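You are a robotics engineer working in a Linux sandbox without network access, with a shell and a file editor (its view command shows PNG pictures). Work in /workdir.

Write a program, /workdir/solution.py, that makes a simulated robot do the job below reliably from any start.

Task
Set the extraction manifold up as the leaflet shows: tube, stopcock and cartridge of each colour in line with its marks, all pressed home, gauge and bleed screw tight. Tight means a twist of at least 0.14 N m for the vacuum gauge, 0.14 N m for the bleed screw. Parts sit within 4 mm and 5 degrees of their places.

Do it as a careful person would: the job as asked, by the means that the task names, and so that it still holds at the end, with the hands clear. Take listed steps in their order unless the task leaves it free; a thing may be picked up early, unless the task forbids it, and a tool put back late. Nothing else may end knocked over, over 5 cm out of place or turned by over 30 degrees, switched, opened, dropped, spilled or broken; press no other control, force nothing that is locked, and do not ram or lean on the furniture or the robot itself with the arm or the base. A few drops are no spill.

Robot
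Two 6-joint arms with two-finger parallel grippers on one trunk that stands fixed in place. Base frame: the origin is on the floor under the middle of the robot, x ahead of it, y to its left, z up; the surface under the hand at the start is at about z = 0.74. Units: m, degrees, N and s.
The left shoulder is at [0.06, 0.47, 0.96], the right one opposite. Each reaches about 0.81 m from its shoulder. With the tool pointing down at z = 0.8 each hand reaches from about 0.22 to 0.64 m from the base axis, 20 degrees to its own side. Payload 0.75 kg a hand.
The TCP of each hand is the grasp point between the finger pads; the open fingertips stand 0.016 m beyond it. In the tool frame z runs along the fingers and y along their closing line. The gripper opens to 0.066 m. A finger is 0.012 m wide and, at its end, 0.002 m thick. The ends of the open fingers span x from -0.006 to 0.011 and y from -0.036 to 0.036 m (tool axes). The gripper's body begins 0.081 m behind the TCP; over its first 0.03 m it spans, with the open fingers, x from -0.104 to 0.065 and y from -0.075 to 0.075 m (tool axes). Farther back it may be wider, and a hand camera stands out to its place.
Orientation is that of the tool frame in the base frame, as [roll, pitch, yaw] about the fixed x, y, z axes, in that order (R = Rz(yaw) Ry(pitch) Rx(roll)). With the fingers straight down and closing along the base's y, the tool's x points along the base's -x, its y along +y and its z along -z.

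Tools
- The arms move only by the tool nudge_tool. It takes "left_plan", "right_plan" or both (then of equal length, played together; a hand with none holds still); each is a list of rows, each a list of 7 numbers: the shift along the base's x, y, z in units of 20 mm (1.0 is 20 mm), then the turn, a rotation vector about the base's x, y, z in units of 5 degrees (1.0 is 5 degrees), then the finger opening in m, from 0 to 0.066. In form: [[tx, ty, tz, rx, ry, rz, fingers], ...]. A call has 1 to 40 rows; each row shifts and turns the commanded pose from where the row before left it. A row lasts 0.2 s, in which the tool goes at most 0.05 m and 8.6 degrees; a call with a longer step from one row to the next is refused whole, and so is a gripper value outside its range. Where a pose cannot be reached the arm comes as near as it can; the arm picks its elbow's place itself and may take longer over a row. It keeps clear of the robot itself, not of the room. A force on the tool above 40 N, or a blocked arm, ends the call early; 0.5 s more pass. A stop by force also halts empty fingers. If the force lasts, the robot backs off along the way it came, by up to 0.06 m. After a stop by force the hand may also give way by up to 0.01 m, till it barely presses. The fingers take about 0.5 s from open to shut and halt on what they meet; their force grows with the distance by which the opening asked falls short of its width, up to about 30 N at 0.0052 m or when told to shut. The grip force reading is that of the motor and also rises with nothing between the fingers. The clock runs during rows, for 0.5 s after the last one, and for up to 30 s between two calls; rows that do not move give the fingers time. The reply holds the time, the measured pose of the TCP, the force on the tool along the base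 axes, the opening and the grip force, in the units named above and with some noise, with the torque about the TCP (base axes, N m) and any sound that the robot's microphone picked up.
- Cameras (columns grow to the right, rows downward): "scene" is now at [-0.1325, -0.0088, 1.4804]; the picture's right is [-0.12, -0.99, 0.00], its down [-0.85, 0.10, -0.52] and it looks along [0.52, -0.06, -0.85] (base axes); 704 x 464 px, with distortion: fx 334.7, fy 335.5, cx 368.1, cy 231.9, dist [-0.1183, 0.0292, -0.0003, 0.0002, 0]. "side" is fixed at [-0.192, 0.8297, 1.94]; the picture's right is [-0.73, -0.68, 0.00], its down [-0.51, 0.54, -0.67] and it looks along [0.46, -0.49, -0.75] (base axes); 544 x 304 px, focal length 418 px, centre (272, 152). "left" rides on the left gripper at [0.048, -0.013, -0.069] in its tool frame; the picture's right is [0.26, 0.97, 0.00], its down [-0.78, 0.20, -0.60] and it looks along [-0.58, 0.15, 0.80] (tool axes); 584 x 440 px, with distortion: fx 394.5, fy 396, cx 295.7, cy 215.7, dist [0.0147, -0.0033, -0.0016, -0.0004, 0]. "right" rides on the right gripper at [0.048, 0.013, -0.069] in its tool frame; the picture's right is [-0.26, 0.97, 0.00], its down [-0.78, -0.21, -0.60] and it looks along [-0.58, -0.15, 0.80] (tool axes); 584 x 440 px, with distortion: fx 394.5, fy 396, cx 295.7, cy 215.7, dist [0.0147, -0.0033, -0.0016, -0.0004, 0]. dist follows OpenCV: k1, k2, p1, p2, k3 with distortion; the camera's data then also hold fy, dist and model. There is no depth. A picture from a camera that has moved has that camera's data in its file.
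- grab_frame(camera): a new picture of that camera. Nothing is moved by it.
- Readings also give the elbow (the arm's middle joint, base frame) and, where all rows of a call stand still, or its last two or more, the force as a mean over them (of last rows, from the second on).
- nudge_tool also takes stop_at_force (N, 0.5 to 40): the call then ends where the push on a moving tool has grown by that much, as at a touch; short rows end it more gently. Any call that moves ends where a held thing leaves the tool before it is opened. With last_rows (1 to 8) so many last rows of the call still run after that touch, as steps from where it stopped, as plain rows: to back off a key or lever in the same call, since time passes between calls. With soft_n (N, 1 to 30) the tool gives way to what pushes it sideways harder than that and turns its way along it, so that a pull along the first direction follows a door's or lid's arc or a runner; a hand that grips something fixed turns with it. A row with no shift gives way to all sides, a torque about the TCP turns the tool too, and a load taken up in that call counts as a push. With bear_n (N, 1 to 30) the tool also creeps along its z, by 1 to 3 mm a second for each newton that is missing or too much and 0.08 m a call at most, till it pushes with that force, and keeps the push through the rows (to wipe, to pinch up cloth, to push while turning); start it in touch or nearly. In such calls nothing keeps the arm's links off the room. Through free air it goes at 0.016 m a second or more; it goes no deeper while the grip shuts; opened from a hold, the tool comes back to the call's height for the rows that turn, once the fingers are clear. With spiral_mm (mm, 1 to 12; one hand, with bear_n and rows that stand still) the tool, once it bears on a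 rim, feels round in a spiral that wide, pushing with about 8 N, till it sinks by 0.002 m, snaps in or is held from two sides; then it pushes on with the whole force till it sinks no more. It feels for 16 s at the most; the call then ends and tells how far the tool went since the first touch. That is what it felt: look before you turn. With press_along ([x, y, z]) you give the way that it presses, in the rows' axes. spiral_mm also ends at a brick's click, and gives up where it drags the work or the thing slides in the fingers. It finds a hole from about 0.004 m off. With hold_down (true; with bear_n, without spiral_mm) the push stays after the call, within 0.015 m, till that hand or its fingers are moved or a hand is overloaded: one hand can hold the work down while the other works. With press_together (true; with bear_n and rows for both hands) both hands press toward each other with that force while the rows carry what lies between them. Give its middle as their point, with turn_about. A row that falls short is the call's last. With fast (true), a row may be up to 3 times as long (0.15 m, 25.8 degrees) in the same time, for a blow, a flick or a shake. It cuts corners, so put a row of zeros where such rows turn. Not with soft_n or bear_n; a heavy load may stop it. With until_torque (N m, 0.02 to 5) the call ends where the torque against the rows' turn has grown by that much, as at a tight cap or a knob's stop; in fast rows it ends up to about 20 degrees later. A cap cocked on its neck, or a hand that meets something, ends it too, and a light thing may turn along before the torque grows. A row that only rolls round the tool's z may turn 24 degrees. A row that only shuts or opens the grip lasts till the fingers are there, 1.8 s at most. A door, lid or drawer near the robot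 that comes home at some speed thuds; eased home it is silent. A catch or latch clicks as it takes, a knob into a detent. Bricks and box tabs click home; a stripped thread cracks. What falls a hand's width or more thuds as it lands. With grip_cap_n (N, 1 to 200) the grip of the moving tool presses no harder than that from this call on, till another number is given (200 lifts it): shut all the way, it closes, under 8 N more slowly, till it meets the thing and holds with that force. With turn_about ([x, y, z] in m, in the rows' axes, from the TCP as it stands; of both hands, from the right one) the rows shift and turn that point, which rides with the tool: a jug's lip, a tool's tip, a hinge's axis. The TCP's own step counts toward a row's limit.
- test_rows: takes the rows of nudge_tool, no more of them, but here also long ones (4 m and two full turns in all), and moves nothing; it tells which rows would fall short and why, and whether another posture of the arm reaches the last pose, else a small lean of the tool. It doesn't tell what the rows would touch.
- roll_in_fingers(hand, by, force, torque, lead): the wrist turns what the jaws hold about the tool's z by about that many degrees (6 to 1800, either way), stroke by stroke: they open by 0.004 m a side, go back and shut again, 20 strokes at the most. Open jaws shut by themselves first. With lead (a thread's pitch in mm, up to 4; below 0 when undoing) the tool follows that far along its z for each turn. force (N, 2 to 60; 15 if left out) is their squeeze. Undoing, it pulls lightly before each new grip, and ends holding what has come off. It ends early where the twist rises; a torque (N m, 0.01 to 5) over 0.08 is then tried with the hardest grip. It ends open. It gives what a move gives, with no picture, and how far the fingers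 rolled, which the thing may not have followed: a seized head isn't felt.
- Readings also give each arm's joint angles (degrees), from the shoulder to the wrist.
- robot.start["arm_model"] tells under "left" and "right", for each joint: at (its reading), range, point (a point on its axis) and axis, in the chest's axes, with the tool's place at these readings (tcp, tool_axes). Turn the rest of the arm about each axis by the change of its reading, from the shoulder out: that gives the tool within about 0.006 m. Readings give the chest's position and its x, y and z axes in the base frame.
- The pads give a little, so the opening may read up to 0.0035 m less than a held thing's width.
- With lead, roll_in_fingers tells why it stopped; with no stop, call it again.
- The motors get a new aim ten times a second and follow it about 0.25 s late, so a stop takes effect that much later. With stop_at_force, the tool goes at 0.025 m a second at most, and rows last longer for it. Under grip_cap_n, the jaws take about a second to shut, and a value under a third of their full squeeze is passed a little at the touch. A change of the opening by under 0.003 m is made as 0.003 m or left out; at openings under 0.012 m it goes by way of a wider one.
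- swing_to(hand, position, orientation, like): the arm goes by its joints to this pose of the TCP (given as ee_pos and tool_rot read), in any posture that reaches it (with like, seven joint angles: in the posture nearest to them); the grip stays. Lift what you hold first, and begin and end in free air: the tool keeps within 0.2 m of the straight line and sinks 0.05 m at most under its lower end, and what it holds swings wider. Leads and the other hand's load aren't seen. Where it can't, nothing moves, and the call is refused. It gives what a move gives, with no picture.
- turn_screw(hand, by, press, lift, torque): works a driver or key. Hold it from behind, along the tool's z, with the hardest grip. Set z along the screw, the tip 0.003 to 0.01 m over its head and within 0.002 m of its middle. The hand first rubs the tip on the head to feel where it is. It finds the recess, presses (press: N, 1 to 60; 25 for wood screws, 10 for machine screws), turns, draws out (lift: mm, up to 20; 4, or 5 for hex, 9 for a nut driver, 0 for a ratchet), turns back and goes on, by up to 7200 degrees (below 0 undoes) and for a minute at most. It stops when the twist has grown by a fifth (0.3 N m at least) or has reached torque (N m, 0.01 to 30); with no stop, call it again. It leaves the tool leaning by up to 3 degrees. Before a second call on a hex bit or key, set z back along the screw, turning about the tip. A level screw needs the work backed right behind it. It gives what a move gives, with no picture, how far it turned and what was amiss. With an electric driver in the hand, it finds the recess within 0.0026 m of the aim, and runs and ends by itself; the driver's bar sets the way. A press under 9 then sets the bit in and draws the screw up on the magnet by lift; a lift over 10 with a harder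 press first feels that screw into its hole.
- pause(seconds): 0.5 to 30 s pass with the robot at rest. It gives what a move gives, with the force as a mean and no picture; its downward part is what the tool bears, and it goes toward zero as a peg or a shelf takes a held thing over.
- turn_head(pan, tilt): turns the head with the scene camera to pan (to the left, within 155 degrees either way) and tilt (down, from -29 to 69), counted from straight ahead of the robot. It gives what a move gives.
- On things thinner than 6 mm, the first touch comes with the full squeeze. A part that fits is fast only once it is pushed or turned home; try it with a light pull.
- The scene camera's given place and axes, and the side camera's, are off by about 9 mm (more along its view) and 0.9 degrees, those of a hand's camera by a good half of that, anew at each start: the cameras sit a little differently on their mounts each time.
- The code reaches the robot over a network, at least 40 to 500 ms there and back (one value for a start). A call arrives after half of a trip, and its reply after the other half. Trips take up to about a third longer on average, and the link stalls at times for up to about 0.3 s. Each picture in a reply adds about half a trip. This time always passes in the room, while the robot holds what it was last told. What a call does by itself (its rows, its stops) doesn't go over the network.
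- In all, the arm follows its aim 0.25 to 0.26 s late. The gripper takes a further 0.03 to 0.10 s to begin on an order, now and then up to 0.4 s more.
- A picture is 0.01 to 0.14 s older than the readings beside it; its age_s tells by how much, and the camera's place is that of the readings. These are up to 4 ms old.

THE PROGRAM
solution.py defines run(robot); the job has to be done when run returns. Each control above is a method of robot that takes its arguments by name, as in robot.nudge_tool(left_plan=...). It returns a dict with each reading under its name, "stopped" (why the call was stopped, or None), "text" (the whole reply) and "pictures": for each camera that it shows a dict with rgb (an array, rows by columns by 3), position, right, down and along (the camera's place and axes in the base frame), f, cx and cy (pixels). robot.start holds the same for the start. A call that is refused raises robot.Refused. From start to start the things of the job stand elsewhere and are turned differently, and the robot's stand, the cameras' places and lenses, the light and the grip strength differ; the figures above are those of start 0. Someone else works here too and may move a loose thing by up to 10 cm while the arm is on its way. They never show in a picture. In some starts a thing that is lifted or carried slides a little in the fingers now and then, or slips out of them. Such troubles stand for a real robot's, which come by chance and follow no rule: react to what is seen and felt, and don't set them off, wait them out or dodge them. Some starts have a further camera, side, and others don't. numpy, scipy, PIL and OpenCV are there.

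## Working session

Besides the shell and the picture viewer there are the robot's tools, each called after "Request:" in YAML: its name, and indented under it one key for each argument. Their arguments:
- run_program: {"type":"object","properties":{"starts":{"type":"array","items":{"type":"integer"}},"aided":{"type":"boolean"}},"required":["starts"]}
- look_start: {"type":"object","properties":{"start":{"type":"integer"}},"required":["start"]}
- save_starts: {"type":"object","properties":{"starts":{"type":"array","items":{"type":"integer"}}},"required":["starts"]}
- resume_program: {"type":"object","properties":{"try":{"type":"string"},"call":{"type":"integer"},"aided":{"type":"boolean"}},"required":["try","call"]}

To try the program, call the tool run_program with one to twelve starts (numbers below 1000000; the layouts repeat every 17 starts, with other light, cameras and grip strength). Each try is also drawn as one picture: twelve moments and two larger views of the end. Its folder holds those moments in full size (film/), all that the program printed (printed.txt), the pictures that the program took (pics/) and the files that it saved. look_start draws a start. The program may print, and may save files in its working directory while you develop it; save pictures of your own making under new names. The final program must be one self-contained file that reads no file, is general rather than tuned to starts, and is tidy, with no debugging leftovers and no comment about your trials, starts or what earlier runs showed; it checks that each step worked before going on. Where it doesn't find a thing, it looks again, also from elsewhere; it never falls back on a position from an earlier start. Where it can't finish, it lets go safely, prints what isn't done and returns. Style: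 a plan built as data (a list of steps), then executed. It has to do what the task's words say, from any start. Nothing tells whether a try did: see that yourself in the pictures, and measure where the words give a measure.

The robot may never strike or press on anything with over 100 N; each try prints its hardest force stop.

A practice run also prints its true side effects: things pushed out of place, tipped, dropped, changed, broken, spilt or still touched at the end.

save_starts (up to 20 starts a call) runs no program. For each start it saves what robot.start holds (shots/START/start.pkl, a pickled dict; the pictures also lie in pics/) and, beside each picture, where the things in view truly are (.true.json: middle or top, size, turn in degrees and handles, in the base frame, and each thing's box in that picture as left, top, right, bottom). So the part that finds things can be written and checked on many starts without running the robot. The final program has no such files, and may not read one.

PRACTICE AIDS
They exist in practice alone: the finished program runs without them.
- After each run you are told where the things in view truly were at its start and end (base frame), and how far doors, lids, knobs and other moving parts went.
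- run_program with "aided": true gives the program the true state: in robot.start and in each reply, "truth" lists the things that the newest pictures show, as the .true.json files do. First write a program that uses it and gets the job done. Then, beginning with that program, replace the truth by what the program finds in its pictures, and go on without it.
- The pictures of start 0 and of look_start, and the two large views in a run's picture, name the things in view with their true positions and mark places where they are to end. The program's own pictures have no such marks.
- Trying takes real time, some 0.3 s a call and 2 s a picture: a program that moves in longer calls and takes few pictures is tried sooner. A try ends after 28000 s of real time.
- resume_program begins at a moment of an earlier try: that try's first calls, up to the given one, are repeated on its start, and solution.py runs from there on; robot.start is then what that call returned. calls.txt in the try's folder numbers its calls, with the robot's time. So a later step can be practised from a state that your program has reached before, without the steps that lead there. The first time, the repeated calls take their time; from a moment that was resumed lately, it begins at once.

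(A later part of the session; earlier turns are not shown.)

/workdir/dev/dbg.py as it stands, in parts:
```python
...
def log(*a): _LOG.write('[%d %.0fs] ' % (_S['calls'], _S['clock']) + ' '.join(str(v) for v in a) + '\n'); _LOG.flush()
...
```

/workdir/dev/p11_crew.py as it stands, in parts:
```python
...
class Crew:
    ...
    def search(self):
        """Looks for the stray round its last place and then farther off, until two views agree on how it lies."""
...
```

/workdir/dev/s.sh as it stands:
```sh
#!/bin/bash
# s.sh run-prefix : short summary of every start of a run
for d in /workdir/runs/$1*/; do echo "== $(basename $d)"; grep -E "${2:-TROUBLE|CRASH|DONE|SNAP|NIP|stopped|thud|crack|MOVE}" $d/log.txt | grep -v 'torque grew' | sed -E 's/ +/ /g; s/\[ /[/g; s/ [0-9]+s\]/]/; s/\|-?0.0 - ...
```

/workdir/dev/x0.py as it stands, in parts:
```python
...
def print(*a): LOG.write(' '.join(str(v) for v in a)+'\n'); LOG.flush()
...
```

```bash
cd /workdir/dev; W=150 ./s.sh 056 'TROUBLE|CRASH|DONE|stopped|thud|KNOCK|FOUND|RESCUE|SPOT|SLIDE|===== '
```

```text
== 056_start114
[47] nudge r 8 go<rise<fetch<set_aside F [-2.2 -1.9 -0.6] w0.0 z833.6 stopped in row 7 (right hand): the held thing left the tool; the commanded pose 
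[47] TROUBLE Trouble the lid has slipped out of the fingers @ send:1849<glide:952<_glide:2928<go:993<rise:1932<fetch:1971<set_aside:2666<bring_tank:26
[52] FOUND lid (327.6 -169.5 741.2|-0.4 0.6 -102.5) lean 1 centre [0.32 -0.172 0.778]
[61] SPOT (500.0 -460.0 165.0)
[72] FOUND lid (501.9 -461.4 740.4|-0.1 0.1 164.8) lean 0 centre [0.5 -0.453 0.777]
[85] ===== carrier left cost 0.07 tilt 8 head -0 turns 0 0
[95] nudge l 22 go<travel<put_in_tank<deliver F [2.5 -0.9 1.4] w0.0 z932.4 stopped in row 5 (left hand): the held thing left the tool; the commanded p
[95] TROUBLE Trouble the carrier has slipped out of the fingers @ send:1849<glide:952<_glide:2928<go:993<travel:1428<put_in_tank:2733<deliver:2707<fit
[100] FOUND carrier (356.5 316.6 741.5|0.1 -0.3 -82.9) lean 0 centre [0.353 0.316 0.786]
[100] ===== carrier left cost 0.08 tilt 0 head -0 turns 0 0
[128] ===== purple tube left cost 0.13 tilt 16 head -0 turns 90 0
[155] ===== blue tube left cost 0.06 tilt 8 head -0 turns 90 0
[169] KNOCK 12
[185] ===== green tube left cost 0.03 tilt 0 head -0 turns 45 0
[194] TROUBLE Trouble forced failure green tube @ _ins:2987<deliver:2705<fit:2694
[195] TROUBLE Trouble forced failure green tube @ _ins:2987<deliver:2705<fit:2694
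[196] TROUBLE Trouble forced failure green tube @ _ins:2987<deliver:2705<fit:2694
[197] TROUBLE Trouble forced failure green tube/rack @ _ins:2987<put_back:2017<deliver:2702<fit:2694
[197] TROUBLE Trouble forced failure green tube/rack @ _ins:2987<put_back:2017<recover:2826
[197] SPOT (335.8 258.2 743.9|14.5 43.9 -35.2)
[208] FOUND green tube (328.0 264.0 749.5|102.2 -7.5 85.0) lean 90 centre [0.361 0.238 0.75 ]
[208] RESCUE left cost 1.33 to None (378.5 480.0 747.7|110.4 29.6 110.4) grip (8.7 5.0 65.0|110.5 29.6 -110.3) tool (378.9 223.6 757.9|59.2 170.0 0.0)
[220] SPOT (378.5 480.0 747.7|110.4 29.6 110.4)
[231] FOUND green tube (379.0 486.4 748.4|-120.2 17.1 -119.3) lean 91 centre [0.421 0.486 0.748]
[231] RESCUE left cost 0.67 to tube rack (74.0 0.0 4.0 -165.0) grip (5.5 -1.5 71.4|-159.4 21.1 67.0) tool (450.5 485.0 753.5|-1.3 -135.0 -0.5) leans 4
[237] TROUBLE Lost the green tube was not found @ look:1319<line_up:1913<descend:1907<fetch:1958<retrieve:2796<recover:2827
[242] FOUND green tube (451.8 482.7 748.1|-71.9 71.6 -81.4) lean 90 centre [0.494 0.477 0.748]
[242] RESCUE left cost 1.43 to None (328.5 480.0 747.9|-75.5 65.1 -75.5) grip (1.3 -9.0 67.5|-87.2 75.2 66.9) tool (518.7 473.0 757.1|-11.8 -164.6 -1.
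[251] SPOT (328.5 480.0 747.9|-75.5 65.1 -75.5)
[262] FOUND green tube (330.6 479.2 745.8|33.5 83.0 37.1) lean 87 centre [0.373 0.48 0.748]
[262] RESCUE left cost 0.79 to tube rack (74.0 0.0 4.0 150.0) grip (-3.7 3.8 71.7|53.8 128.6 -20.9) tool (402.0 481.0 756.1|1.7 -135.0 0.7) leans 45 4
[290] FOUND green tube (455.5 238.0 744.9|0.0 1.5 -89.1) lean 1 centre [0.456 0.237 0.787]
[290] ===== green tube left cost 0.03 tilt 8 head -0 turns 45 0
[319] ===== yellow tube left cost 0.01 tilt 0 head -0 turns 75 0
[335] KNOCK 5
[349] ===== red tube left cost 0.01 tilt 0 head -0 turns 60 0
[362] KNOCK 20
[375] DONE
== 056_start119
[49] ===== carrier left cost 0.09 tilt 16 head -0 turns 0 0
[76] ===== purple tube left cost 0.42 tilt 24 head -0 turns 30 0
[106] ===== blue tube left cost 0.15 tilt 24 head -0 turns 30 0
[117] KNOCK 12
[139] ===== green tube left cost 0.13 tilt 24 head -0 turns 30 0
[150] TROUBLE Trouble forced failure green tube @ _ins:2987<deliver:2705<fit:2694
[151] TROUBLE Trouble forced failure green tube @ _ins:2987<deliver:2705<fit:2694
[152] TROUBLE Trouble forced failure green tube @ _ins:2987<deliver:2705<fit:2694
[153] TROUBLE Trouble forced failure green tube/rack @ _ins:2987<put_back:2017<deliver:2702<fit:2694
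[153] TROUBLE Trouble forced failure green tube/rack @ _ins:2987<put_back:2017<recover:2826
[153] SPOT (370.8 532.4 746.4|-6.6 69.7 9.6)
[164] FOUND green tube (372.3 528.3 746.0|-74.9 57.9 -64.5) lean 88 centre [0.414 0.536 0.747]
[164] RESCUE left cost 0.45 to tube rack (74.0 0.0 4.0 -90.0) grip (0.3 -5.4 71.7|-105.6 99.4 41.7) tool (442.4 542.0 755.5|13.0 -134.5 5.4) leans 45 
[175] TROUBLE Lost the tube rack was not found @ look:1319<sight:1900<insert:2038<_ins:2988<deliver:2705<retrieve:2798<recover:2827
[182] TROUBLE Lost the tube rack was not found @ look:1319<sight:1900<insert:2038<_ins:2988<deliver:2705<retrieve:2798<recover:2827
[189] TROUBLE Lost the tube rack was not found @ look:1319<sight:1900<insert:2038<_ins:2988<deliver:2705<retrieve:2798<recover:2827
[194] SPOT (420.1 371.3 746.8|-56.2 68.2 -91.2)
[205] FOUND green tube (425.3 373.0 748.2|-49.4 85.0 -73.5) lean 89 centre [0.466 0.36 0.749]
[205] RESCUE left cost 0.88 to tube rack (74.0 0.0 4.0 15.0) grip (-1.4 -6.4 55.8|-84.5 104.7 40.7) tool (478.5 356.3 754.9|-21.6 -140.6 -7.4) leans 3
[215] TROUBLE Trouble the left hand does not get into line with the green tube @ line_up:1918<descend:1907<fetch:1958<retrieve:2796<recover:2827
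[220] FOUND green tube (425.8 373.6 746.2|31.6 82.8 5.1) lean 89 centre [0.466 0.361 0.747]
[220] RESCUE left cost 1.16 to tube rack (74.0 0.0 4.0 120.0) grip (-5.9 2.6 55.9|27.1 127.1 -12.8) tool (478.9 356.7 755.1|-21.8 -140.6 -7.5) leans 3
[229] TROUBLE Trouble the left hand does not get into line with the green tube @ line_up:1918<descend:1907<fetch:1958<retrieve:2796<recover:2827
[234] FOUND green tube (425.8 372.4 745.5|64.2 64.5 44.3) lean 88 centre [0.466 0.36 0.747]
[234] RESCUE left cost 1.43 to tube rack (74.0 0.0 4.0 165.0) grip (-1.9 6.1 56.0|80.3 108.7 -37.5) tool (479.1 356.3 755.7|-20.8 -140.7 -7.2) leans 3
[243] TROUBLE Trouble the left hand does not get into line with the green tube @ line_up:1918<descend:1907<fetch:1958<retrieve:2796<recover:2827
[248] FOUND green tube (425.8 373.1 747.8|76.1 55.3 56.9) lean 89 centre [0.466 0.36 0.749]
[248] RESCUE left cost 1.19 to None (378.5 480.0 748.0|69.6 69.1 69.6) grip (0.1 10.0 65.2|70.4 69.9 -69.1) tool (487.8 353.6 759.0|-27.4 -177.9 -0.0)
[257] SPOT (378.5 480.0 748.0|69.6 69.1 69.6)
[268] FOUND green tube (378.2 473.7 748.1|116.4 21.0 118.4) lean 89 centre [0.421 0.475 0.749]
[268] RESCUE left cost 0.85 to tube rack (74.0 0.0 4.0 165.0) grip (5.2 1.8 71.6|158.2 26.6 -64.3) tool (449.7 475.4 754.0|1.5 -135.0 0.6) leans 45 44
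[279] TROUBLE Lost the tube rack was not found @ look:1319<sight:1900<insert:2038<_ins:2988<deliver:2705<retrieve:2798<recover:2827
[316] FOUND green tube (577.7 133.2 744.9|-0.4 1.1 -76.2) lean 1 centre [0.578 0.133 0.787]
[316] ===== green tube left cost 0.16 tilt 16 head -0 turns 30 0
[342] ===== yellow tube left cost 0.03 tilt 8 head -0 turns 60 0
[353] KNOCK 5
[366] ===== red tube left cost 0.08 tilt 16 head -0 turns 45 75
[380] KNOCK 20
[384] SLIDE regard_load<glance<look<line_up (2.6 -0.2 -0.6|0.1 48.2 -0.0) s0.76
[384] TROUBLE Trouble the red tube has swung in the fingers @ regard_load:1858<glance:1299<look:1313<line_up:1913<descend:1906<insert:2039<_ins:2988<d
[388] TROUBLE Lost the tube rack was not found @ look:1319<sight:1900<insert:2038<_ins:2988<put_back:2017<deliver:2702<fit:2694
[395] TROUBLE Lost the tube rack was not found @ look:1319<sight:1900<insert:2038<_ins:2988<put_back:2017<recover:2826
[400] SPOT (374.8 263.4 755.5|27.7 92.8 -25.6)
[411] FOUND red tube (373.1 256.7 747.2|108.7 -58.7 125.7) lean 89 centre [0.41 0.235 0.748]
[411] RESCUE left cost 1.24 to None (378.5 480.0 747.6|-113.0 25.8 -113.0) grip (9.0 -4.3 65.2|-114.2 26.1 112.0) tool (428.8 223.2 758.6|48.1 173.4 0
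[420] SPOT (378.5 480.0 747.6|-113.0 25.8 -113.0)
[431] FOUND red tube (380.3 474.9 745.0|27.7 83.4 31.0) lean 87 centre [0.423 0.476 0.748]
[431] RESCUE left cost 0.37 to tube rack (74.0 0.0 4.0 105.0) grip (-4.1 3.1 71.8|45.2 132.3 -17.1) tool (451.7 476.2 756.9|1.2 -135.0 0.5) leans 45 4
[433] TROUBLE Lost the red tube was not found @ look:1319<sight:1900<fetch:1955<retrieve:2796<recover:2827
[438] FOUND red tube (440.6 464.2 746.6|6.1 88.1 -6.8) lean 88 centre [0.483 0.458 0.748]
[438] RESCUE left cost 0.81 to tube rack (74.0 0.0 4.0 90.0) grip (-6.4 -0.0 55.9|-0.4 129.7 0.2) tool (495.7 456.2 755.9|-10.3 -141.7 -3.5) leans 38 
[475] FOUND red tube (578.7 132.5 744.6|-0.3 0.5 -75.9) lean 1 centre [0.579 0.132 0.787]
[475] ===== red tube left cost 0.13 tilt 24 head -0 turns 45 0
[500] DONE
== 056_start122
[47] SPOT (580.0 -400.0 30.0)
[58] FOUND lid (581.2 -402.4 740.8|-0.1 0.1 29.8) lean 0 centre [0.588 -0.407 0.778]
[58] ===== carrier left cost 0.16 tilt 0 head 180 turns 0 0
[98] ===== red tube left cost 0.01 tilt 8 head -0 turns 45 105
[113] KNOCK 20
[115] SLIDE regard_load<glance<look<line_up (2.3 -0.2 -0.6|-0.6 47.9 -2.5) s0.81
[115] TROUBLE Trouble the red tube has swung in the fingers @ regard_load:1858<glance:1299<look:1313<line_up:1913<descend:1906<insert:2039<_ins:2988<d
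[135] ===== red tube left cost 0.03 tilt 0 head -0 turns 45 105
[159] ===== purple tube left cost 0.01 tilt 8 head -0 turns 45 90
[183] ===== yellow tube left cost 0.06 tilt 16 head -0 turns 60 105
[195] KNOCK 5
[219] SLIDE regard_load<load_over<slide_in<insert (0.1 0.5 -1.8|-0.2 -5.9 -0.3) s0.36
[257] ===== blue tube left cost 0.06 tilt 16 head -0 turns 60 75
[270] KNOCK 12
[272] SLIDE regard_load<glance<look<line_up (5.6 -0.0 -2.8|-0.9 46.5 -1.6) s0.77
[272] TROUBLE Trouble the blue tube has swung in the fingers @ regard_load:1858<glance:1299<look:1313<line_up:1913<descend:1906<insert:2039<_ins:2988<
[340] TROUBLE Trouble the blue tube does not go into its hole @ insert:2048<_ins:2988<put_back:2017<deliver:2702<fit:2694
[343] TROUBLE Lost the tube rack was not found @ look:1319<sight:1900<insert:2038<_ins:2988<put_back:2017<recover:2826
[348] SPOT (419.8 586.9 755.6|-15.8 94.8 13.0)
[360] FOUND blue tube (421.6 582.5 746.0|-64.8 62.6 -43.0) lean 87 centre [0.462 0.596 0.748]
[360] RESCUE left cost 0.85 to tube rack (37.0 0.0 4.0 -90.0) grip (-1.8 -6.0 56.0|-80.9 109.1 37.2) tool (474.2 600.5 756.2|23.4 -140.4 8.1) leans 38
[371] TROUBLE Lost the tube rack was not found @ look:1319<sight:1900<insert:2038<_ins:2988<deliver:2705<retrieve:2798<recover:2827
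[378] TROUBLE Lost the tube rack was not found @ look:1319<sight:1900<insert:2038<_ins:2988<deliver:2705<retrieve:2798<recover:2827
[386] TROUBLE Lost the tube rack was not found @ look:1319<sight:1900<insert:2038<_ins:2988<deliver:2705<retrieve:2798<recover:2827
[391] SPOT (420.2 587.1 746.7|-59.0 57.6 -45.8)
[403] FOUND blue tube (418.4 585.8 748.4|-108.5 7.9 -99.0) lean 90 centre [0.458 0.6 0.748]
[403] RESCUE left cost 1.29 to tube rack (37.0 0.0 4.0 -180.0) grip (5.9 -3.1 55.7|-147.0 36.5 72.3) tool (470.9 604.5 754.5|24.1 -140.3 8.3) leans 38
[416] TROUBLE Lost the tube rack was not found @ look:1319<sight:1900<insert:2038<_ins:2988<deliver:2705<retrieve:2798<recover:2827
[425] TROUBLE Lost the tube rack was not found @ look:1319<sight:1900<insert:2038<_ins:2988<deliver:2705<retrieve:2798<recover:2827
[432] TROUBLE Lost the tube rack was not found @ look:1319<sight:1900<insert:2038<_ins:2988<deliver:2705<retrieve:2798<recover:2827
[437] SPOT (420.0 587.0 746.6|-100.7 4.4 -110.0)
[448] FOUND blue tube (417.4 586.2 746.8|42.4 86.4 70.0) lean 88 centre [0.458 0.6 0.748]
[448] RESCUE left cost 1.50 to tube rack (37.0 0.0 4.0 45.0) grip (-2.1 6.1 55.9|78.3 109.5 -36.8) tool (470.1 604.2 755.4|23.3 -140.4 8.0) leans 38 5
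[461] TROUBLE Lost the tube rack was not found @ look:1319<sight:1900<insert:2038<_ins:2988<deliver:2705<retrieve:2798<recover:2827
[468] TROUBLE Lost the tube rack was not found @ look:1319<sight:1900<insert:2038<_ins:2988<deliver:2705<retrieve:2798<recover:2827
[477] TROUBLE Lost the tube rack was not found @ look:1319<sight:1900<insert:2038<_ins:2988<deliver:2705<retrieve:2798<recover:2827
[482] SPOT (420.1 587.0 746.7|39.7 78.6 73.2)
[493] FOUND blue tube (417.5 585.2 746.5|-98.1 24.0 -87.0) lean 88 centre [0.458 0.6 0.748]
[493] RESCUE left cost 1.24 to None (378.5 480.0 748.0|-99.4 43.4 -99.4) grip (6.7 -7.3 65.3|-101.2 44.3 98.0) tool (478.7 607.2 759.8|-30.8 177.3 -0.
[503] SPOT (378.5 480.0 748.0|-99.4 43.4 -99.4)
[514] FOUND blue tube (382.0 480.5 746.1|86.6 52.4 92.0) lean 87 centre [0.424 0.481 0.748]
[514] RESCUE left cost 0.49 to tube rack (37.0 0.0 4.0 120.0) grip (2.5 4.6 71.8|129.6 77.3 -49.7) tool (453.4 481.4 756.2|0.8 -135.0 0.3) leans 45 42
[523] SLIDE regard_load<fetch<retrieve<recover (-0.8 0.3 -0.6|3.7 -2.4 -3.2) s0.85
[525] TROUBLE Lost the tube rack was not found @ look:1319<sight:1900<insert:2038<_ins:2988<deliver:2705<retrieve:2798<recover:2827
[533] TROUBLE Lost the tube rack was not found @ look:1319<sight:1900<insert:2038<_ins:2988<deliver:2705<retrieve:2798<recover:2827
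[540] TROUBLE Lost the tube rack was not found @ look:1319<sight:1900<insert:2038<_ins:2988<deliver:2705<retrieve:2798<recover:2827
[545] SPOT (420.7 587.5 746.4|70.2 61.4 108.9)
[557] FOUND blue tube (415.8 585.6 746.7|49.1 84.8 76.0) lean 88 centre [0.456 0.599 0.748]
[557] RESCUE left cost 1.36 to None (378.5 480.0 747.9|61.2 74.1 61.2) grip (-1.7 8.9 67.8|71.9 87.1 -53.7) tool (479.7 607.5 758.5|27.2 -162.9 3.6) l
[566] SPOT (378.5 480.0 747.9|61.2 74.1 61.2)
[577] FOUND blue tube (377.7 479.7 749.4|112.2 27.3 113.9) lean 89 centre [0.42 0.481 0.75 ]
[577] RESCUE left cost 1.24 to tube rack (37.0 0.0 4.0 150.0) grip (5.0 2.5 71.5|154.0 36.0 -62.8) tool (449.2 481.1 753.8|1.3 -135.0 0.5) leans 45 44
[588] TROUBLE Lost the tube rack was not found @ look:1319<sight:1900<insert:2038<_ins:2988<deliver:2705<retrieve:2798<recover:2827
[595] SLIDE regard_load<look<sight<insert (2.0 1.0 -0.4|3.0 -6.8 0.1) s0.74
[595] TROUBLE Lost the tube rack was not found @ look:1319<sight:1900<insert:2038<_ins:2988<deliver:2705<retrieve:2798<recover:2827
[602] TROUBLE Lost the tube rack was not found @ look:1319<sight:1900<insert:2038<_ins:2988<deliver:2705<retrieve:2798<recover:2827
[607] SPOT (420.0 587.0 746.7|106.1 42.4 131.7)
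[618] FOUND blue tube (420.1 584.7 746.1|102.4 53.0 116.7) lean 88 centre [0.461 0.597 0.747]
[618] RESCUE left cost 1.40 to None (328.5 480.0 747.9|105.0 36.7 105.0) grip (6.0 4.8 69.7|133.3 46.6 -77.3) tool (486.8 604.1 757.6|21.5 -150.7 5.4)
[628] SPOT (328.5 480.0 747.9|105.0 36.7 105.0)
[639] FOUND blue tube (328.3 481.8 753.1|95.5 50.0 90.6) lean 92 centre [0.371 0.481 0.751]
[639] RESCUE left cost 1.63 to None (332.7 584.2 747.8|84.1 79.3 112.5) grip (5.5 8.4 64.6|90.9 48.9 -94.6) tool (393.2 480.3 758.3|2.1 180.0 0.0) lea
[648] SPOT (332.7 584.2 747.8|84.1 79.3 112.5)
[659] FOUND blue tube (330.7 587.8 745.6|-13.4 87.9 35.1) lean 87 centre [0.367 0.609 0.748]
[659] RESCUE left cost 1.09 to tube rack (37.0 0.0 4.0 15.0) grip (-5.1 1.2 71.8|16.1 137.1 -6.2) tool (392.1 624.3 756.2|36.0 -131.0 14.9) leans 45 4
[670] TROUBLE Lost the tube rack was not found @ look:1319<sight:1900<insert:2038<_ins:2988<deliver:2705<retrieve:2798<recover:2827
```

```bash
cd /workdir/dev; python - <<'EOF'
import re
for l in open('/workdir/runs/056_start122/log.txt'):
    m=re.match(r'\[(\d+) ',l)
    if m and 193<=int(m[1])<=257 and re.search(r'regard_load|CHECK|TRUE yellow|\] over|\] load|stance',l): print(re.sub(r'\s+',' ',l)[:135])
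EOF
```

```text
[193 359s] fit p75 regard_load<regard_load<fetch<fit s0.88 w0.86 d1.42 n79 ch [ 0.2 -0.8 0.4] [ 0.2 1.6 -0.3] 
[195 363s] fit p76 regard_load<regard_load<look<sight s0.72 w0.58 d1.50 n79 ch [ 0.1 -0.8 0.4] [ 0.1 1.6 -0.3] 
[199 369s] fit p77 regard_load<regard_load<glance<look s0.28 w0.12 d1.80 n83 ch [-0.1 0.3 0.3] [0.4 0.6 0.1] 
[199 369s] fit p77 regard_load<regard_load<glance<look s0.28 w0.11 d3.42 n93 ch [-0.1 0.2 8.6] [ 0.1 6.9 -0.3] 
[199 369s] fit p77 regard_load<regard_load<glance<look s0.23 w0.06 d3.64 n83 ch [-0.7 0.4 3.5] [ 0.1 8.7 -0.4] 
[199 369s] fit p77 regard_load<regard_load<glance<look s0.46 w0.21 d2.60 n101 ch [ 0.8 -0.1 5.4] [ 0.2 -0.9 -0.1] 
[199 369s] fit p77 regard_load<regard_load<glance<look s0.13 w0.03 d6.95 n42 ch [-3.7 0.1 0.8] [0. 3.3 0.3] 
[199 369s] fit p77 regard_load<regard_load<glance<look s0.39 w0.08 d1.90 n94 ch [ 0.8 -0.6 2.2] [-0.1 3.4 -0.5] 
[206 376s] fit p78 regard_load<regard_load<glance<look s0.31 w0.16 d1.80 n85 ch [-0.3 0.1 -0.5] [ 0.2 -0.4 0.1] 
[206 376s] fit p78 regard_load<regard_load<glance<look s0.27 w0.14 d3.35 n85 ch [1.7 0.3 6.9] [ 0.2 3. -0.3] 
[206 376s] fit p78 regard_load<regard_load<glance<look s0.19 w0.10 d4.44 n79 ch [-0.1 0.5 2.6] [-0. 5.6 0.4] 
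[206 376s] fit p78 regard_load<regard_load<glance<look s0.33 w0.10 d2.83 n107 ch [-0.8 0.1 4.3] [ 0.1 3.2 -0.1] 
[206 376s] fit p78 regard_load<regard_load<glance<look s0.11 w0.04 d6.38 n44 ch [-2.7 -0. 0.2] [-0. 2.6 0.2] 
[206 376s] fit p78 regard_load<regard_load<glance<look s0.36 w0.08 d2.56 n93 ch [ 0.9 -0.3 2. ] [ 0.1 0.9 -0.4] 
[206 376s] over (0, 0) (-0.2 0.1 49.6|0.0 0.2 -0.1) 
[206 376s] TRUE yellow collection in carrier [-29.1 -19.8 110. ] yaw 21.0 tilts 0 73 foot [0.829, 0.87] base [0.422, 0.059, 0.788] -139
[208 378s] fit p79 regard_load<regard_load<load_over<slide_in s0.22 w0.05 d1.96 n82 ch [-0.7 0.3 -0.7] [ 0.2 -0.3 0.2] 
[208 378s] fit p79 regard_load<regard_load<load_over<slide_in s0.21 w0.07 d3.99 n85 ch [0.6 0.3 5.4] [ 0.1 4. -0.1] 
[208 378s] fit p79 regard_load<regard_load<load_over<slide_in s0.23 w0.12 d3.56 n72 ch [ 4.9 -0.1 7. ] [-0.1 2.4 -0.3] 
[208 378s] fit p79 regard_load<regard_load<load_over<slide_in s0.31 w0.08 d2.98 n104 ch [0.4 0.2 1.4] [ 0.4 2. -0.3] 
[208 378s] fit p79 regard_load<regard_load<load_over<slide_in s0.26 w0.06 d6.93 n37 ch [1.2 0. 0.3] [ 0. -3.1 -0.1] 
[208 378s] fit p79 regard_load<regard_load<load_over<slide_in s0.30 w0.07 d2.74 n88 ch [-1.1 0.3 -0.7] [0.1 2.6 0.2] 
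[208 378s] load (1.4 -0.4 36.1|-0.1 -0.1 -0.2) slid (-1.0 0.5 0.8|0.3 1.7 -0.7) 
[210 381s] fit p80 regard_load<regard_load<load_over<slide_in s0.16 w0.10 d2.03 n65 ch [ 0.4 -0. 0.3] [ 0. -0.2 -0.1] 
[210 381s] fit p80 regard_load<regard_load<load_over<slide_in s0.22 w0.09 d3.92 n67 ch [ 0.4 -0. 0.5] [ 0.1 -1.4 -0. ] 
[210 381s] fit p80 regard_load<regard_load<load_over<slide_in s0.22 w0.02 d4.32 n56 ch [-1.5 -0.2 -3.1] [-0. -0.6 -0.1] 
[210 381s] fit p80 regard_load<regard_load<load_over<slide_in s0.24 w0.11 d3.00 n66 ch [-3.3 -0. -9.5] [0. 2.1 0.2] 
[210 381s] fit p80 regard_load<regard_load<load_over<slide_in s0.29 w0.03 d6.77 n38 ch [-4.7 -0.1 -0.3] [-0. 4.2 0.2] 
[210 381s] fit p80 regard_load<regard_load<load_over<slide_in s0.15 w0.04 d2.43 n68 ch [-1.1 -0.1 -8.9] [-0. -0.3 -0. ] 
[210 381s] load (4.7 -1.8 9.0|-0.3 -1.0 -0.0) slid (-1.0 0.5 0.8|0.3 1.7 -0.7) 
[213 386s] fit p81 regard_load<regard_load<glance<look s0.29 w0.14 d2.00 n83 ch [0.2 0.1 0.1] [ 0.1 -0.3 0. ] 
[213 386s] fit p81 regard_load<regard_load<glance<look s0.23 w0.07 d4.19 n80 ch [0.2 0. 1. ] [ 0.1 1.1 -0. ] 
[213 386s] fit p81 regard_load<regard_load<glance<look s0.23 w0.10 d3.94 n64 ch [ 3.5 -0.1 3.7] [ 0. -2.8 -0.3] 
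[213 386s] fit p81 regard_load<regard_load<glance<look s0.23 w0.14 d2.91 n99 ch [-0.7 -0.2 -3.5] [ 0.1 1.3 -0.2] 
[213 386s] fit p81 regard_load<regard_load<glance<look s0.23 w0.14 d6.50 n47 ch [ 3.5 -0. 1.3] [-0. 0.9 -0.2] 
[213 386s] fit p81 regard_load<regard_load<glance<look s0.28 w0.16 d3.71 n74 ch [ 0.6 -0.4 -3.9] [-0.1 -2.1 -0.6] 
[217 390s] fit p82 regard_load<regard_load<glance<look s0.23 w0.13 d1.98 n84 ch [ 0.3 -0.1 0.2] [-0. -0.5 -0.1] 
[217 390s] fit p82 regard_load<regard_load<glance<look s0.26 w0.10 d4.19 n81 ch [ 0.7 -0.2 0.5] [-0.1 -0.5 -0.2] 
[217 390s] fit p82 regard_load<regard_load<glance<look s0.17 w0.06 d5.06 n67 ch [ 3.4 -0.2 2.9] [-0. -1.9 -0.5] 
[217 390s] fit p82 regard_load<regard_load<glance<look s0.26 w0.18 d3.10 n94 ch [-0.1 -0.3 -4.7] [ 0. -0.5 -0.2] 
[217 390s] fit p82 regard_load<regard_load<glance<look s0.27 w0.16 d6.35 n45 ch [5.2 0. 1.4] [ 0. -3.7 -0.3] 
[217 390s] fit p82 regard_load<regard_load<glance<look s0.27 w0.14 d3.09 n79 ch [ 0.7 -0.3 -6. ] [-0. -0.8 -0.4] 
[217 390s] over (-1.2, 0) (-1.3 -0.0 48.7|-0.1 0.1 -0.2) 
[217 390s] TRUE yellow collection in carrier [-29.3 -16.9 126. ] yaw 2.0 tilts 0 134 foot [0.833, 0.899] base [0.423, 0.059, 0.788] -13
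[219 392s] fit p83 regard_load<regard_load<load_over<slide_in s0.22 w0.13 d1.87 n86 ch [-0.6 -0.1 -0.5] [0.1 0.3 0.1] 
[219 392s] fit p83 regard_load<regard_load<load_over<slide_in s0.36 w0.21 d3.10 n80 ch [ 0.2 -0.2 -1.4] [-0.1 -4.2 -0.6] 
[219 392s] fit p83 regard_load<regard_load<load_over<slide_in s0.27 w0.09 d3.35 n76 ch [-1.8 -0.2 -1.7] [-0.1 3.8 0.1] 
[219 392s] fit p83 regard_load<regard_load<load_over<slide_in s0.15 w0.01 d2.74 n94 ch [ 0.8 -0.5 -0.8] [-0.2 -1.8 -0.7] 
[219 392s] fit p83 regard_load<regard_load<load_over<slide_in s0.25 w0.05 d6.76 n40 ch [-1.1 -0.1 -0.4] [-0. 0. -0.] 
[219 392s] fit p83 regard_load<regard_load<load_over<slide_in s0.29 w0.19 d2.32 n83 ch [-0.5 0.4 0.2] [0.1 2.9 0.2] 
[219 392s] SLIDE regard_load<load_over<slide_in<insert (0.1 0.5 -1.8|-0.2 -5.9 -0.3) s0.36 
[219 392s] load (4.4 0.4 34.2|-0.2 -5.7 -0.6) slid (5.8 0.7 -0.7|0.1 -4.2 -1.0) 
[221 395s] fit p84 regard_load<regard_load<load_over<slide_in s0.25 w0.09 d2.04 n62 ch [ 0.5 -0. 0.3] [ 0. -0.3 -0.1] 
[221 395s] fit p84 regard_load<regard_load<load_over<slide_in s0.21 w0.02 d4.42 n60 ch [ 1.7 -0.1 0.8] [-0. -2.6 -0.3] 
[221 395s] fit p84 regard_load<regard_load<load_over<slide_in s0.27 w0.08 d4.29 n54 ch [-0.8 -0. -1. ] [-0.1 3.1 0.1] 
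[221 395s] fit p84 regard_load<regard_load<load_over<slide_in s0.32 w0.19 d3.68 n68 ch [-1.3 -0.3 -6.3] [-0. -0.2 -0.2] 
[221 395s] fit p84 regard_load<regard_load<load_over<slide_in s0.09 w0.03 d7.52 n30 ch [-3.4 -0.4 -0.6] [ 0.1 -1.4 -0.1] 
[221 395s] fit p84 regard_load<regard_load<load_over<slide_in s0.23 w0.11 d2.40 n72 ch [ 0.8 -0.3 0.3] [-0. -0.9 -0.3] 
[221 395s] load (7.8 0.8 7.1|-0.1 -6.3 -0.4) slid (5.8 0.7 -0.7|0.1 -4.2 -1.0) 
[224 399s] fit p85 regard_load<regard_load<glance<look s0.21 w0.09 d1.98 n84 ch [0.2 0.1 0.1] [-0. -0.2 -0. ] 
[224 399s] fit p85 regard_load<regard_load<glance<look s0.22 w0.11 d4.47 n81 ch [ 0.7 -0.1 -0.3] [ 0. -0.8 -0.2] 
[224 399s] fit p85 regard_load<regard_load<glance<look s0.33 w0.05 d5.07 n71 ch [-2.6 -0.2 -2.1] [-0.2 2.8 0.2] 
[224 399s] fit p85 regard_load<regard_load<glance<look s0.24 w0.15 d3.33 n87 ch [ 0.1 -0. 1.6] [-0. -1.7 -0.1] 
[224 399s] fit p85 regard_load<regard_load<glance<look s0.01 w0.01 d8.18 n23 ch [-1.9 -0.1 -0.2] [-0. 0.7 -0. ] 
[224 399s] fit p85 regard_load<regard_load<glance<look s0.24 w0.13 d3.15 n82 ch [ 0.1 -0. 0.6] [ 0.1 0.8 -0.1] 
[224 399s] over (0, 1.2) (-0.4 1.8 51.0|0.1 -0.0 0.1) 
[224 399s] TRUE yellow collection in carrier [-30.7 -14.7 133. ] yaw 1.0 tilts 0 143 foot [0.837, 0.909] base [0.423, 0.059, 0.788] -14
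[226 402s] fit p86 regard_load<regard_load<load_over<slide_in s0.34 w0.12 d1.75 n80 ch [ 0.4 -0.1 0.2] [-0. -0.3 -0.1] 
[226 402s] fit p86 regard_load<regard_load<load_over<slide_in s0.34 w0.15 d2.78 n84 ch [-0.5 -0.2 -0.9] [-0.1 0.1 -0.2] 
[226 402s] fit p86 regard_load<regard_load<load_over<slide_in s0.19 w0.04 d4.29 n60 ch [-1.3 -0.2 -1.1] [-0.1 0.9 -0. ] 
[226 402s] fit p86 regard_load<regard_load<load_over<slide_in s0.32 w0.16 d2.05 n91 ch [ 0.8 -0.1 1.3] [-0. -0.9 -0.2] 
[226 402s] fit p86 regard_load<regard_load<load_over<slide_in s0.15 w0.03 d8.03 n24 ch [-2. -0.2 -0.6] [ 0. -0.1 -0.1] 
[226 402s] fit p86 regard_load<regard_load<load_over<slide_in s0.43 w0.20 d2.19 n86 ch [-1.1 -0. 2.8] [-0. 1.9 0. ] 
[226 402s] load (-0.9 1.9 35.4|0.1 0.4 0.0) slid (5.8 0.7 -0.7|0.1 -4.2 -1.0) 
[228 405s] fit p87 regard_load<regard_load<load_over<slide_in s0.28 w0.17 d1.94 n63 ch [0.4 0.1 0.4] [-0. 0.1 -0. ] 
[228 405s] fit p87 regard_load<regard_load<load_over<slide_in s0.26 w0.15 d4.22 n65 ch [0.2 0. 0.8] [-0. 0.3 -0. ] 
[228 405s] fit p87 regard_load<regard_load<load_over<slide_in s0.26 w0.11 d5.14 n48 ch [-2.9 -0.1 -3.2] [ 0. -0.5 0.1] 
[228 405s] fit p87 regard_load<regard_load<load_over<slide_in s0.23 w0.14 d3.50 n85 ch [-5.6 0.6 -8.5] [0.1 4.9 0.5] 
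[228 405s] fit p87 regard_load<regard_load<load_over<slide_in s0.28 w0.12 d7.82 n27 ch [-1. -0. -0.1] [ 0. -0.1 0. ] 
[228 405s] fit p87 regard_load<regard_load<load_over<slide_in s0.37 w0.18 d2.70 n88 ch [-0. -0.1 2.6] [-0. -0.1 -0.1] 
[228 405s] load (1.2 0.7 5.7|-0.1 -0.1 0.1) slid (5.8 0.7 -0.7|0.1 -4.2 -1.0) 
[232 410s] fit p88 regard_load<regard_load<glance<look s0.22 w0.13 d1.99 n82 ch [ 0.1 -0. 0.1] [-0. -0.1 -0. ] 
[232 410s] fit p88 regard_load<regard_load<glance<look s0.20 w0.13 d3.98 n83 ch [-0. 0. 1.6] [0. 1.5 0. ] 
[232 410s] fit p88 regard_load<regard_load<glance<look s0.27 w0.02 d5.91 n56 ch [-2.8 -0.3 -3.4] [-0.1 0.8 -0.1] 
[232 410s] fit p88 regard_load<regard_load<glance<look s0.23 w0.14 d2.85 n84 ch [ 1. -0. 1.] [ 0.1 -2.5 -0.1] 
[232 410s] fit p88 regard_load<regard_load<glance<look s0.22 w0.03 d7.60 n26 ch [-2.4 -0.1 -0.4] [ 0. -1. 0.] 
[232 410s] fit p88 regard_load<regard_load<glance<look s0.22 w0.10 d3.31 n87 ch [ 0.5 -0.1 1.2] [-0.1 0.4 -0.1] 
[232 410s] over (0, -1.2) (-0.5 -0.9 50.7|-0.0 0.2 0.0) 
[232 410s] TRUE yellow collection in carrier [-27.8 -14.5 132. ] yaw 1.0 tilts 0 143 foot [0.836, 0.909] base [0.424, 0.059, 0.788] -14
[234 413s] fit p89 regard_load<regard_load<load_over<slide_in s0.24 w0.11 d1.90 n85 ch [-0.7 -0.3 -0.4] [-0.1 0.7 -0. ] 
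[234 413s] fit p89 regard_load<regard_load<load_over<slide_in s0.30 w0.13 d3.14 n80 ch [-0. -0.1 0.9] [ 0. -0.3 -0.1] 
[234 413s] fit p89 regard_load<regard_load<load_over<slide_in s0.29 w0.05 d5.32 n60 ch [-1.7 -0.1 -1.8] [ 0. -0. 0.] 
[234 413s] fit p89 regard_load<regard_load<load_over<slide_in s0.30 w0.15 d3.00 n81 ch [ 2. -0.3 1.9] [-0.1 -4.1 -0.9] 
[234 413s] fit p89 regard_load<regard_load<load_over<slide_in s0.09 w0.01 d8.49 n22 ch [-2. -0.1 -0.4] [-0. 1.3 -0. ] 
[234 413s] fit p89 regard_load<regard_load<load_over<slide_in s0.37 w0.24 d1.64 n84 ch [ 0.8 -0.1 2.5] [-0.1 -1.7 -0.3] 
[234 413s] load (-0.4 -1.1 34.6|-0.0 -0.1 -0.0) slid (5.8 0.7 -0.7|0.1 -4.2 -1.0) 
[236 416s] fit p90 regard_load<regard_load<load_over<slide_in s0.28 w0.20 d1.94 n66 ch [-0.4 -0.3 -0.6] [-0. 0. -0.1] 
[236 416s] fit p90 regard_load<regard_load<load_over<slide_in s0.36 w0.06 d4.31 n63 ch [-2.5 -0.3 -5.7] [-0.2 4.3 0.2] 
[236 416s] fit p90 regard_load<regard_load<load_over<slide_in s0.31 w0.15 d3.95 n47 ch [-0.8 -0. -1.6] [ 0. -2.3 -0. ] 
[236 416s] fit p90 regard_load<regard_load<load_over<slide_in s0.30 w0.16 d3.36 n72 ch [-0.8 -0.4 -3.8] [-0.1 0.1 -0.4] 
[236 416s] fit p90 regard_load<regard_load<load_over<slide_in s0.33 w0.19 d6.97 n33 ch [-1.2 -0.2 -0.7] [ 0. 0.8 -0.1] 
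[236 416s] fit p90 regard_load<regard_load<load_over<slide_in s0.29 w0.21 d3.47 n70 ch [-0.2 -0.1 2.2] [-0. 0.1 -0. ] 
[236 416s] load (1.7 -0.9 6.9|0.1 -0.5 0.1) slid (5.8 0.7 -0.7|0.1 -4.2 -1.0) 
[239 420s] fit p91 regard_load<regard_load<glance<look s0.22 w0.14 d2.04 n81 ch [ 0.1 -0. 0.2] [-0. 0. -0.] 
[239 420s] fit p91 regard_load<regard_load<glance<look s0.19 w0.07 d4.25 n80 ch [ 1.5 -0.2 0.5] [-0. -0.8 -0.3] 
[239 420s] fit p91 regard_load<regard_load<glance<look s0.28 w0.12 d4.54 n59 ch [-3.9 -0.2 -3.5] [-0.1 1. 0.1] 
[239 420s] fit p91 regard_load<regard_load<glance<look s0.27 w0.03 d3.96 n82 ch [ 1.5 -0.3 1. ] [-0.2 -3.8 -1. ] 
[239 420s] fit p91 regard_load<regard_load<glance<look s0.00 w0.00 d7.94 n24 ch [-1.2 -0.1 -0.2] [-0. 0.7 -0. ] 
[239 420s] fit p91 regard_load<regard_load<glance<look s0.28 w0.15 d3.26 n95 ch [ 0.6 -0.1 2.7] [ 0. -0.3 -0.1] 
[239 420s] over (1.2, 0) (1.8 0.4 49.8|-0.0 0.2 -0.1) 
[239 420s] TRUE yellow collection in carrier [-30.1 -12.6 132. ] yaw 1.0 tilts 0 143 foot [0.836, 0.908] base [0.424, 0.059, 0.788] -14
[241 422s] fit p92 regard_load<regard_load<load_over<slide_in s0.22 w0.13 d1.80 n82 ch [-0.4 -0.1 -0.4] [-0. 0.1 -0. ] 
[241 422s] fit p92 regard_load<regard_load<load_over<slide_in s0.31 w0.23 d2.70 n80 ch [-0.2 -0.3 -0.9] [-0.2 1.1 -0.2] 
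[241 422s] fit p92 regard_load<regard_load<load_over<slide_in s0.22 w0.04 d4.37 n63 ch [-1.4 0. -0.6] [-0.1 1.7 0.2] 
[241 422s] fit p92 regard_load<regard_load<load_over<slide_in s0.23 w0.17 d2.63 n75 ch [ 1.7 -0.1 0.3] [ 0. -5.2 -0.4] 
[241 422s] fit p92 regard_load<regard_load<load_over<slide_in s0.08 w0.01 d8.16 n25 ch [-1.5 -0.1 -0.2] [-0. 1.1 -0. ] 
[241 422s] fit p92 regard_load<regard_load<load_over<slide_in s0.37 w0.21 d2.21 n88 ch [0.3 0.1 2.4] [ 0.1 1.7 -0. ] 
[241 422s] load (1.4 0.1 34.7|-0.1 -0.1 -0.1) slid (5.8 0.7 -0.7|0.1 -4.2 -1.0) 
[243 425s] fit p93 regard_load<regard_load<load_over<slide_in s0.30 w0.18 d1.87 n64 ch [ 0.2 -0.1 0.1] [ 0. 0. -0.] 
[243 425s] fit p93 regard_load<regard_load<load_over<slide_in s0.22 w0.13 d4.59 n59 ch [ 0. 0.1 -0.2] [ 0.1 -2.8 0.1] 
[243 425s] fit p93 regard_load<regard_load<load_over<slide_in s0.31 w0.12 d5.82 n53 ch [-3.1 -0.1 -2.1] [-0. 2. 0.1] 
[243 425s] fit p93 regard_load<regard_load<load_over<slide_in s0.34 w0.21 d3.68 n71 ch [-0.3 -0.4 -5.1] [-0.1 -1.1 -0.5] 
[243 425s] fit p93 regard_load<regard_load<load_over<slide_in s0.23 w0.18 d7.58 n24 ch [-0.9 -0.2 -0.4] [ 0. -0.6 -0.1] 
[243 425s] fit p93 regard_load<regard_load<load_over<slide_in s0.35 w0.14 d3.21 n78 ch [ 1.1 -0.2 1.9] [-0. -1.6 -0.3] 
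[243 425s] load (2.4 -0.0 6.6|-0.1 -0.2 0.0) slid (5.8 0.7 -0.7|0.1 -4.2 -1.0) 
[246 430s] fit p94 regard_load<regard_load<glance<look s0.24 w0.15 d2.04 n80 ch [ 0.4 -0.1 0.3] [ 0. -0. -0.1] 
[246 430s] fit p94 regard_load<regard_load<glance<look s0.25 w0.16 d4.37 n82 ch [-0.3 0.1 -0.4] [ 0.1 -0.7 0.1] 
[246 430s] fit p94 regard_load<regard_load<glance<look s0.34 w0.14 d5.43 n54 ch [-2.9 -0.1 -2.5] [0. 0.1 0.1] 
[246 430s] fit p94 regard_load<regard_load<glance<look s0.31 w0.13 d3.66 n88 ch [0.6 0.1 2.9] [ 0. -2.2 0.1] 
[246 430s] fit p94 regard_load<regard_load<glance<look s0.08 w0.04 d8.01 n29 ch [-0.4 -0. 0. ] [-0. -0. 0.] 
[246 430s] fit p94 regard_load<regard_load<glance<look s0.15 w0.13 d3.34 n74 ch [0. 0.1 1.7] [-0. -0.1 0.1] 
[246 430s] over (-1.8, 1.8) (-1.5 1.5 50.6|0.1 -0.1 -0.1) 
[246 430s] TRUE yellow collection in carrier [-30.5 -16.2 132. ] yaw 1.0 tilts 0 143 foot [0.836, 0.908] base [0.424, 0.059, 0.788] -14
[248 432s] fit p95 regard_load<regard_load<load_over<slide_in s0.32 w0.19 d1.89 n80 ch [-0.6 -0.4 -0.4] [-0.1 0.5 -0.1] 
[248 432s] fit p95 regard_load<regard_load<load_over<slide_in s0.38 w0.15 d3.64 n86 ch [-0.4 -0.3 -0.6] [-0.1 1.1 -0.2] 
[248 432s] fit p95 regard_load<regard_load<load_over<slide_in s0.33 w0.10 d3.79 n65 ch [-1.1 -0.1 -0.9] [-0.1 1. 0. ] 
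[248 432s] fit p95 regard_load<regard_load<load_over<slide_in s0.25 w0.03 d2.52 n88 ch [ 0.5 -0.1 1.7] [-0.1 -1.6 -0.3] 
[248 432s] fit p95 regard_load<regard_load<load_over<slide_in s0.34 w0.26 d7.61 n29 ch [ 1.3 -0. -0.1] [ 0. -1.1 -0.1] 
[248 432s] fit p95 regard_load<regard_load<load_over<slide_in s0.40 w0.22 d2.07 n88 ch [-0.7 0.1 3. ] [0. 0.5 0.2] 
[248 432s] load (-2.9 0.6 36.4|-0.2 0.2 -0.1) slid (5.8 0.7 -0.7|0.1 -4.2 -1.0) 
[250 435s] fit p96 regard_load<regard_load<load_over<slide_in s0.21 w0.13 d1.96 n62 ch [ 0.4 -0. 0.2] [-0. -0.1 -0.1] 
[250 435s] fit p96 regard_load<regard_load<load_over<slide_in s0.27 w0.15 d4.30 n62 ch [ 0.4 -0.1 0.4] [ 0. -0.1 -0.1] 
[250 435s] fit p96 regard_load<regard_load<load_over<slide_in s0.36 w0.09 d5.94 n49 ch [-2.2 -0.1 -2.7] [-0. 0.5 0. ] 
[250 435s] fit p96 regard_load<regard_load<load_over<slide_in s0.26 w0.17 d3.89 n68 ch [-1.9 -0.1 -7.8] [ 0.1 -1.4 0. ] 
[250 435s] fit p96 regard_load<regard_load<load_over<slide_in s0.22 w0.18 d7.34 n33 ch [-1. -0.1 -0.4] [-0. 1.8 -0.1] 
[250 435s] fit p96 regard_load<regard_load<load_over<slide_in s0.27 w0.19 d2.34 n78 ch [-0.8 0.1 -7. ] [0. 0. 0.2] 
[250 435s] load (-1.5 1.1 4.0|0.1 0.1 0.1) slid (5.8 0.7 -0.7|0.1 -4.2 -1.0) 
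[251 436s] TRUE yellow collection in carrier [-30.7 -14.7 89. ] yaw 1.0 tilts 0 143 foot [0.793, 0.865] base [0.424, 0.059, 0.788] -140
[254 438s] fit p97 stance<check_part<insert<deliver s0.23 w0.21 d3.08 n56 ch [-0. 0. 0.4] [-0.1 0. -0. ] 
[254 438s] CHECK carrier tube (-0.0 0.0 0.4|-0.1 0.0 -0.0) s0.23 
[256 440s] fit p98 stance<check_part<insert<deliver s0.42 w0.42 d2.90 n42 ch [-0.1 0.1 0.9] [-0.3 -0.2 -0. ] 
[256 440s] CHECK carrier tube (-0.1 0.1 0.9|-0.3 -0.2 -0.0) s0.42 
[256 440s] TRUE yellow collection in carrier [-29.8 -16.8 86. ] yaw 4.0 tilts 0 139 foot [0.791, 0.861] base [0.424, 0.059, 0.788] -140
```

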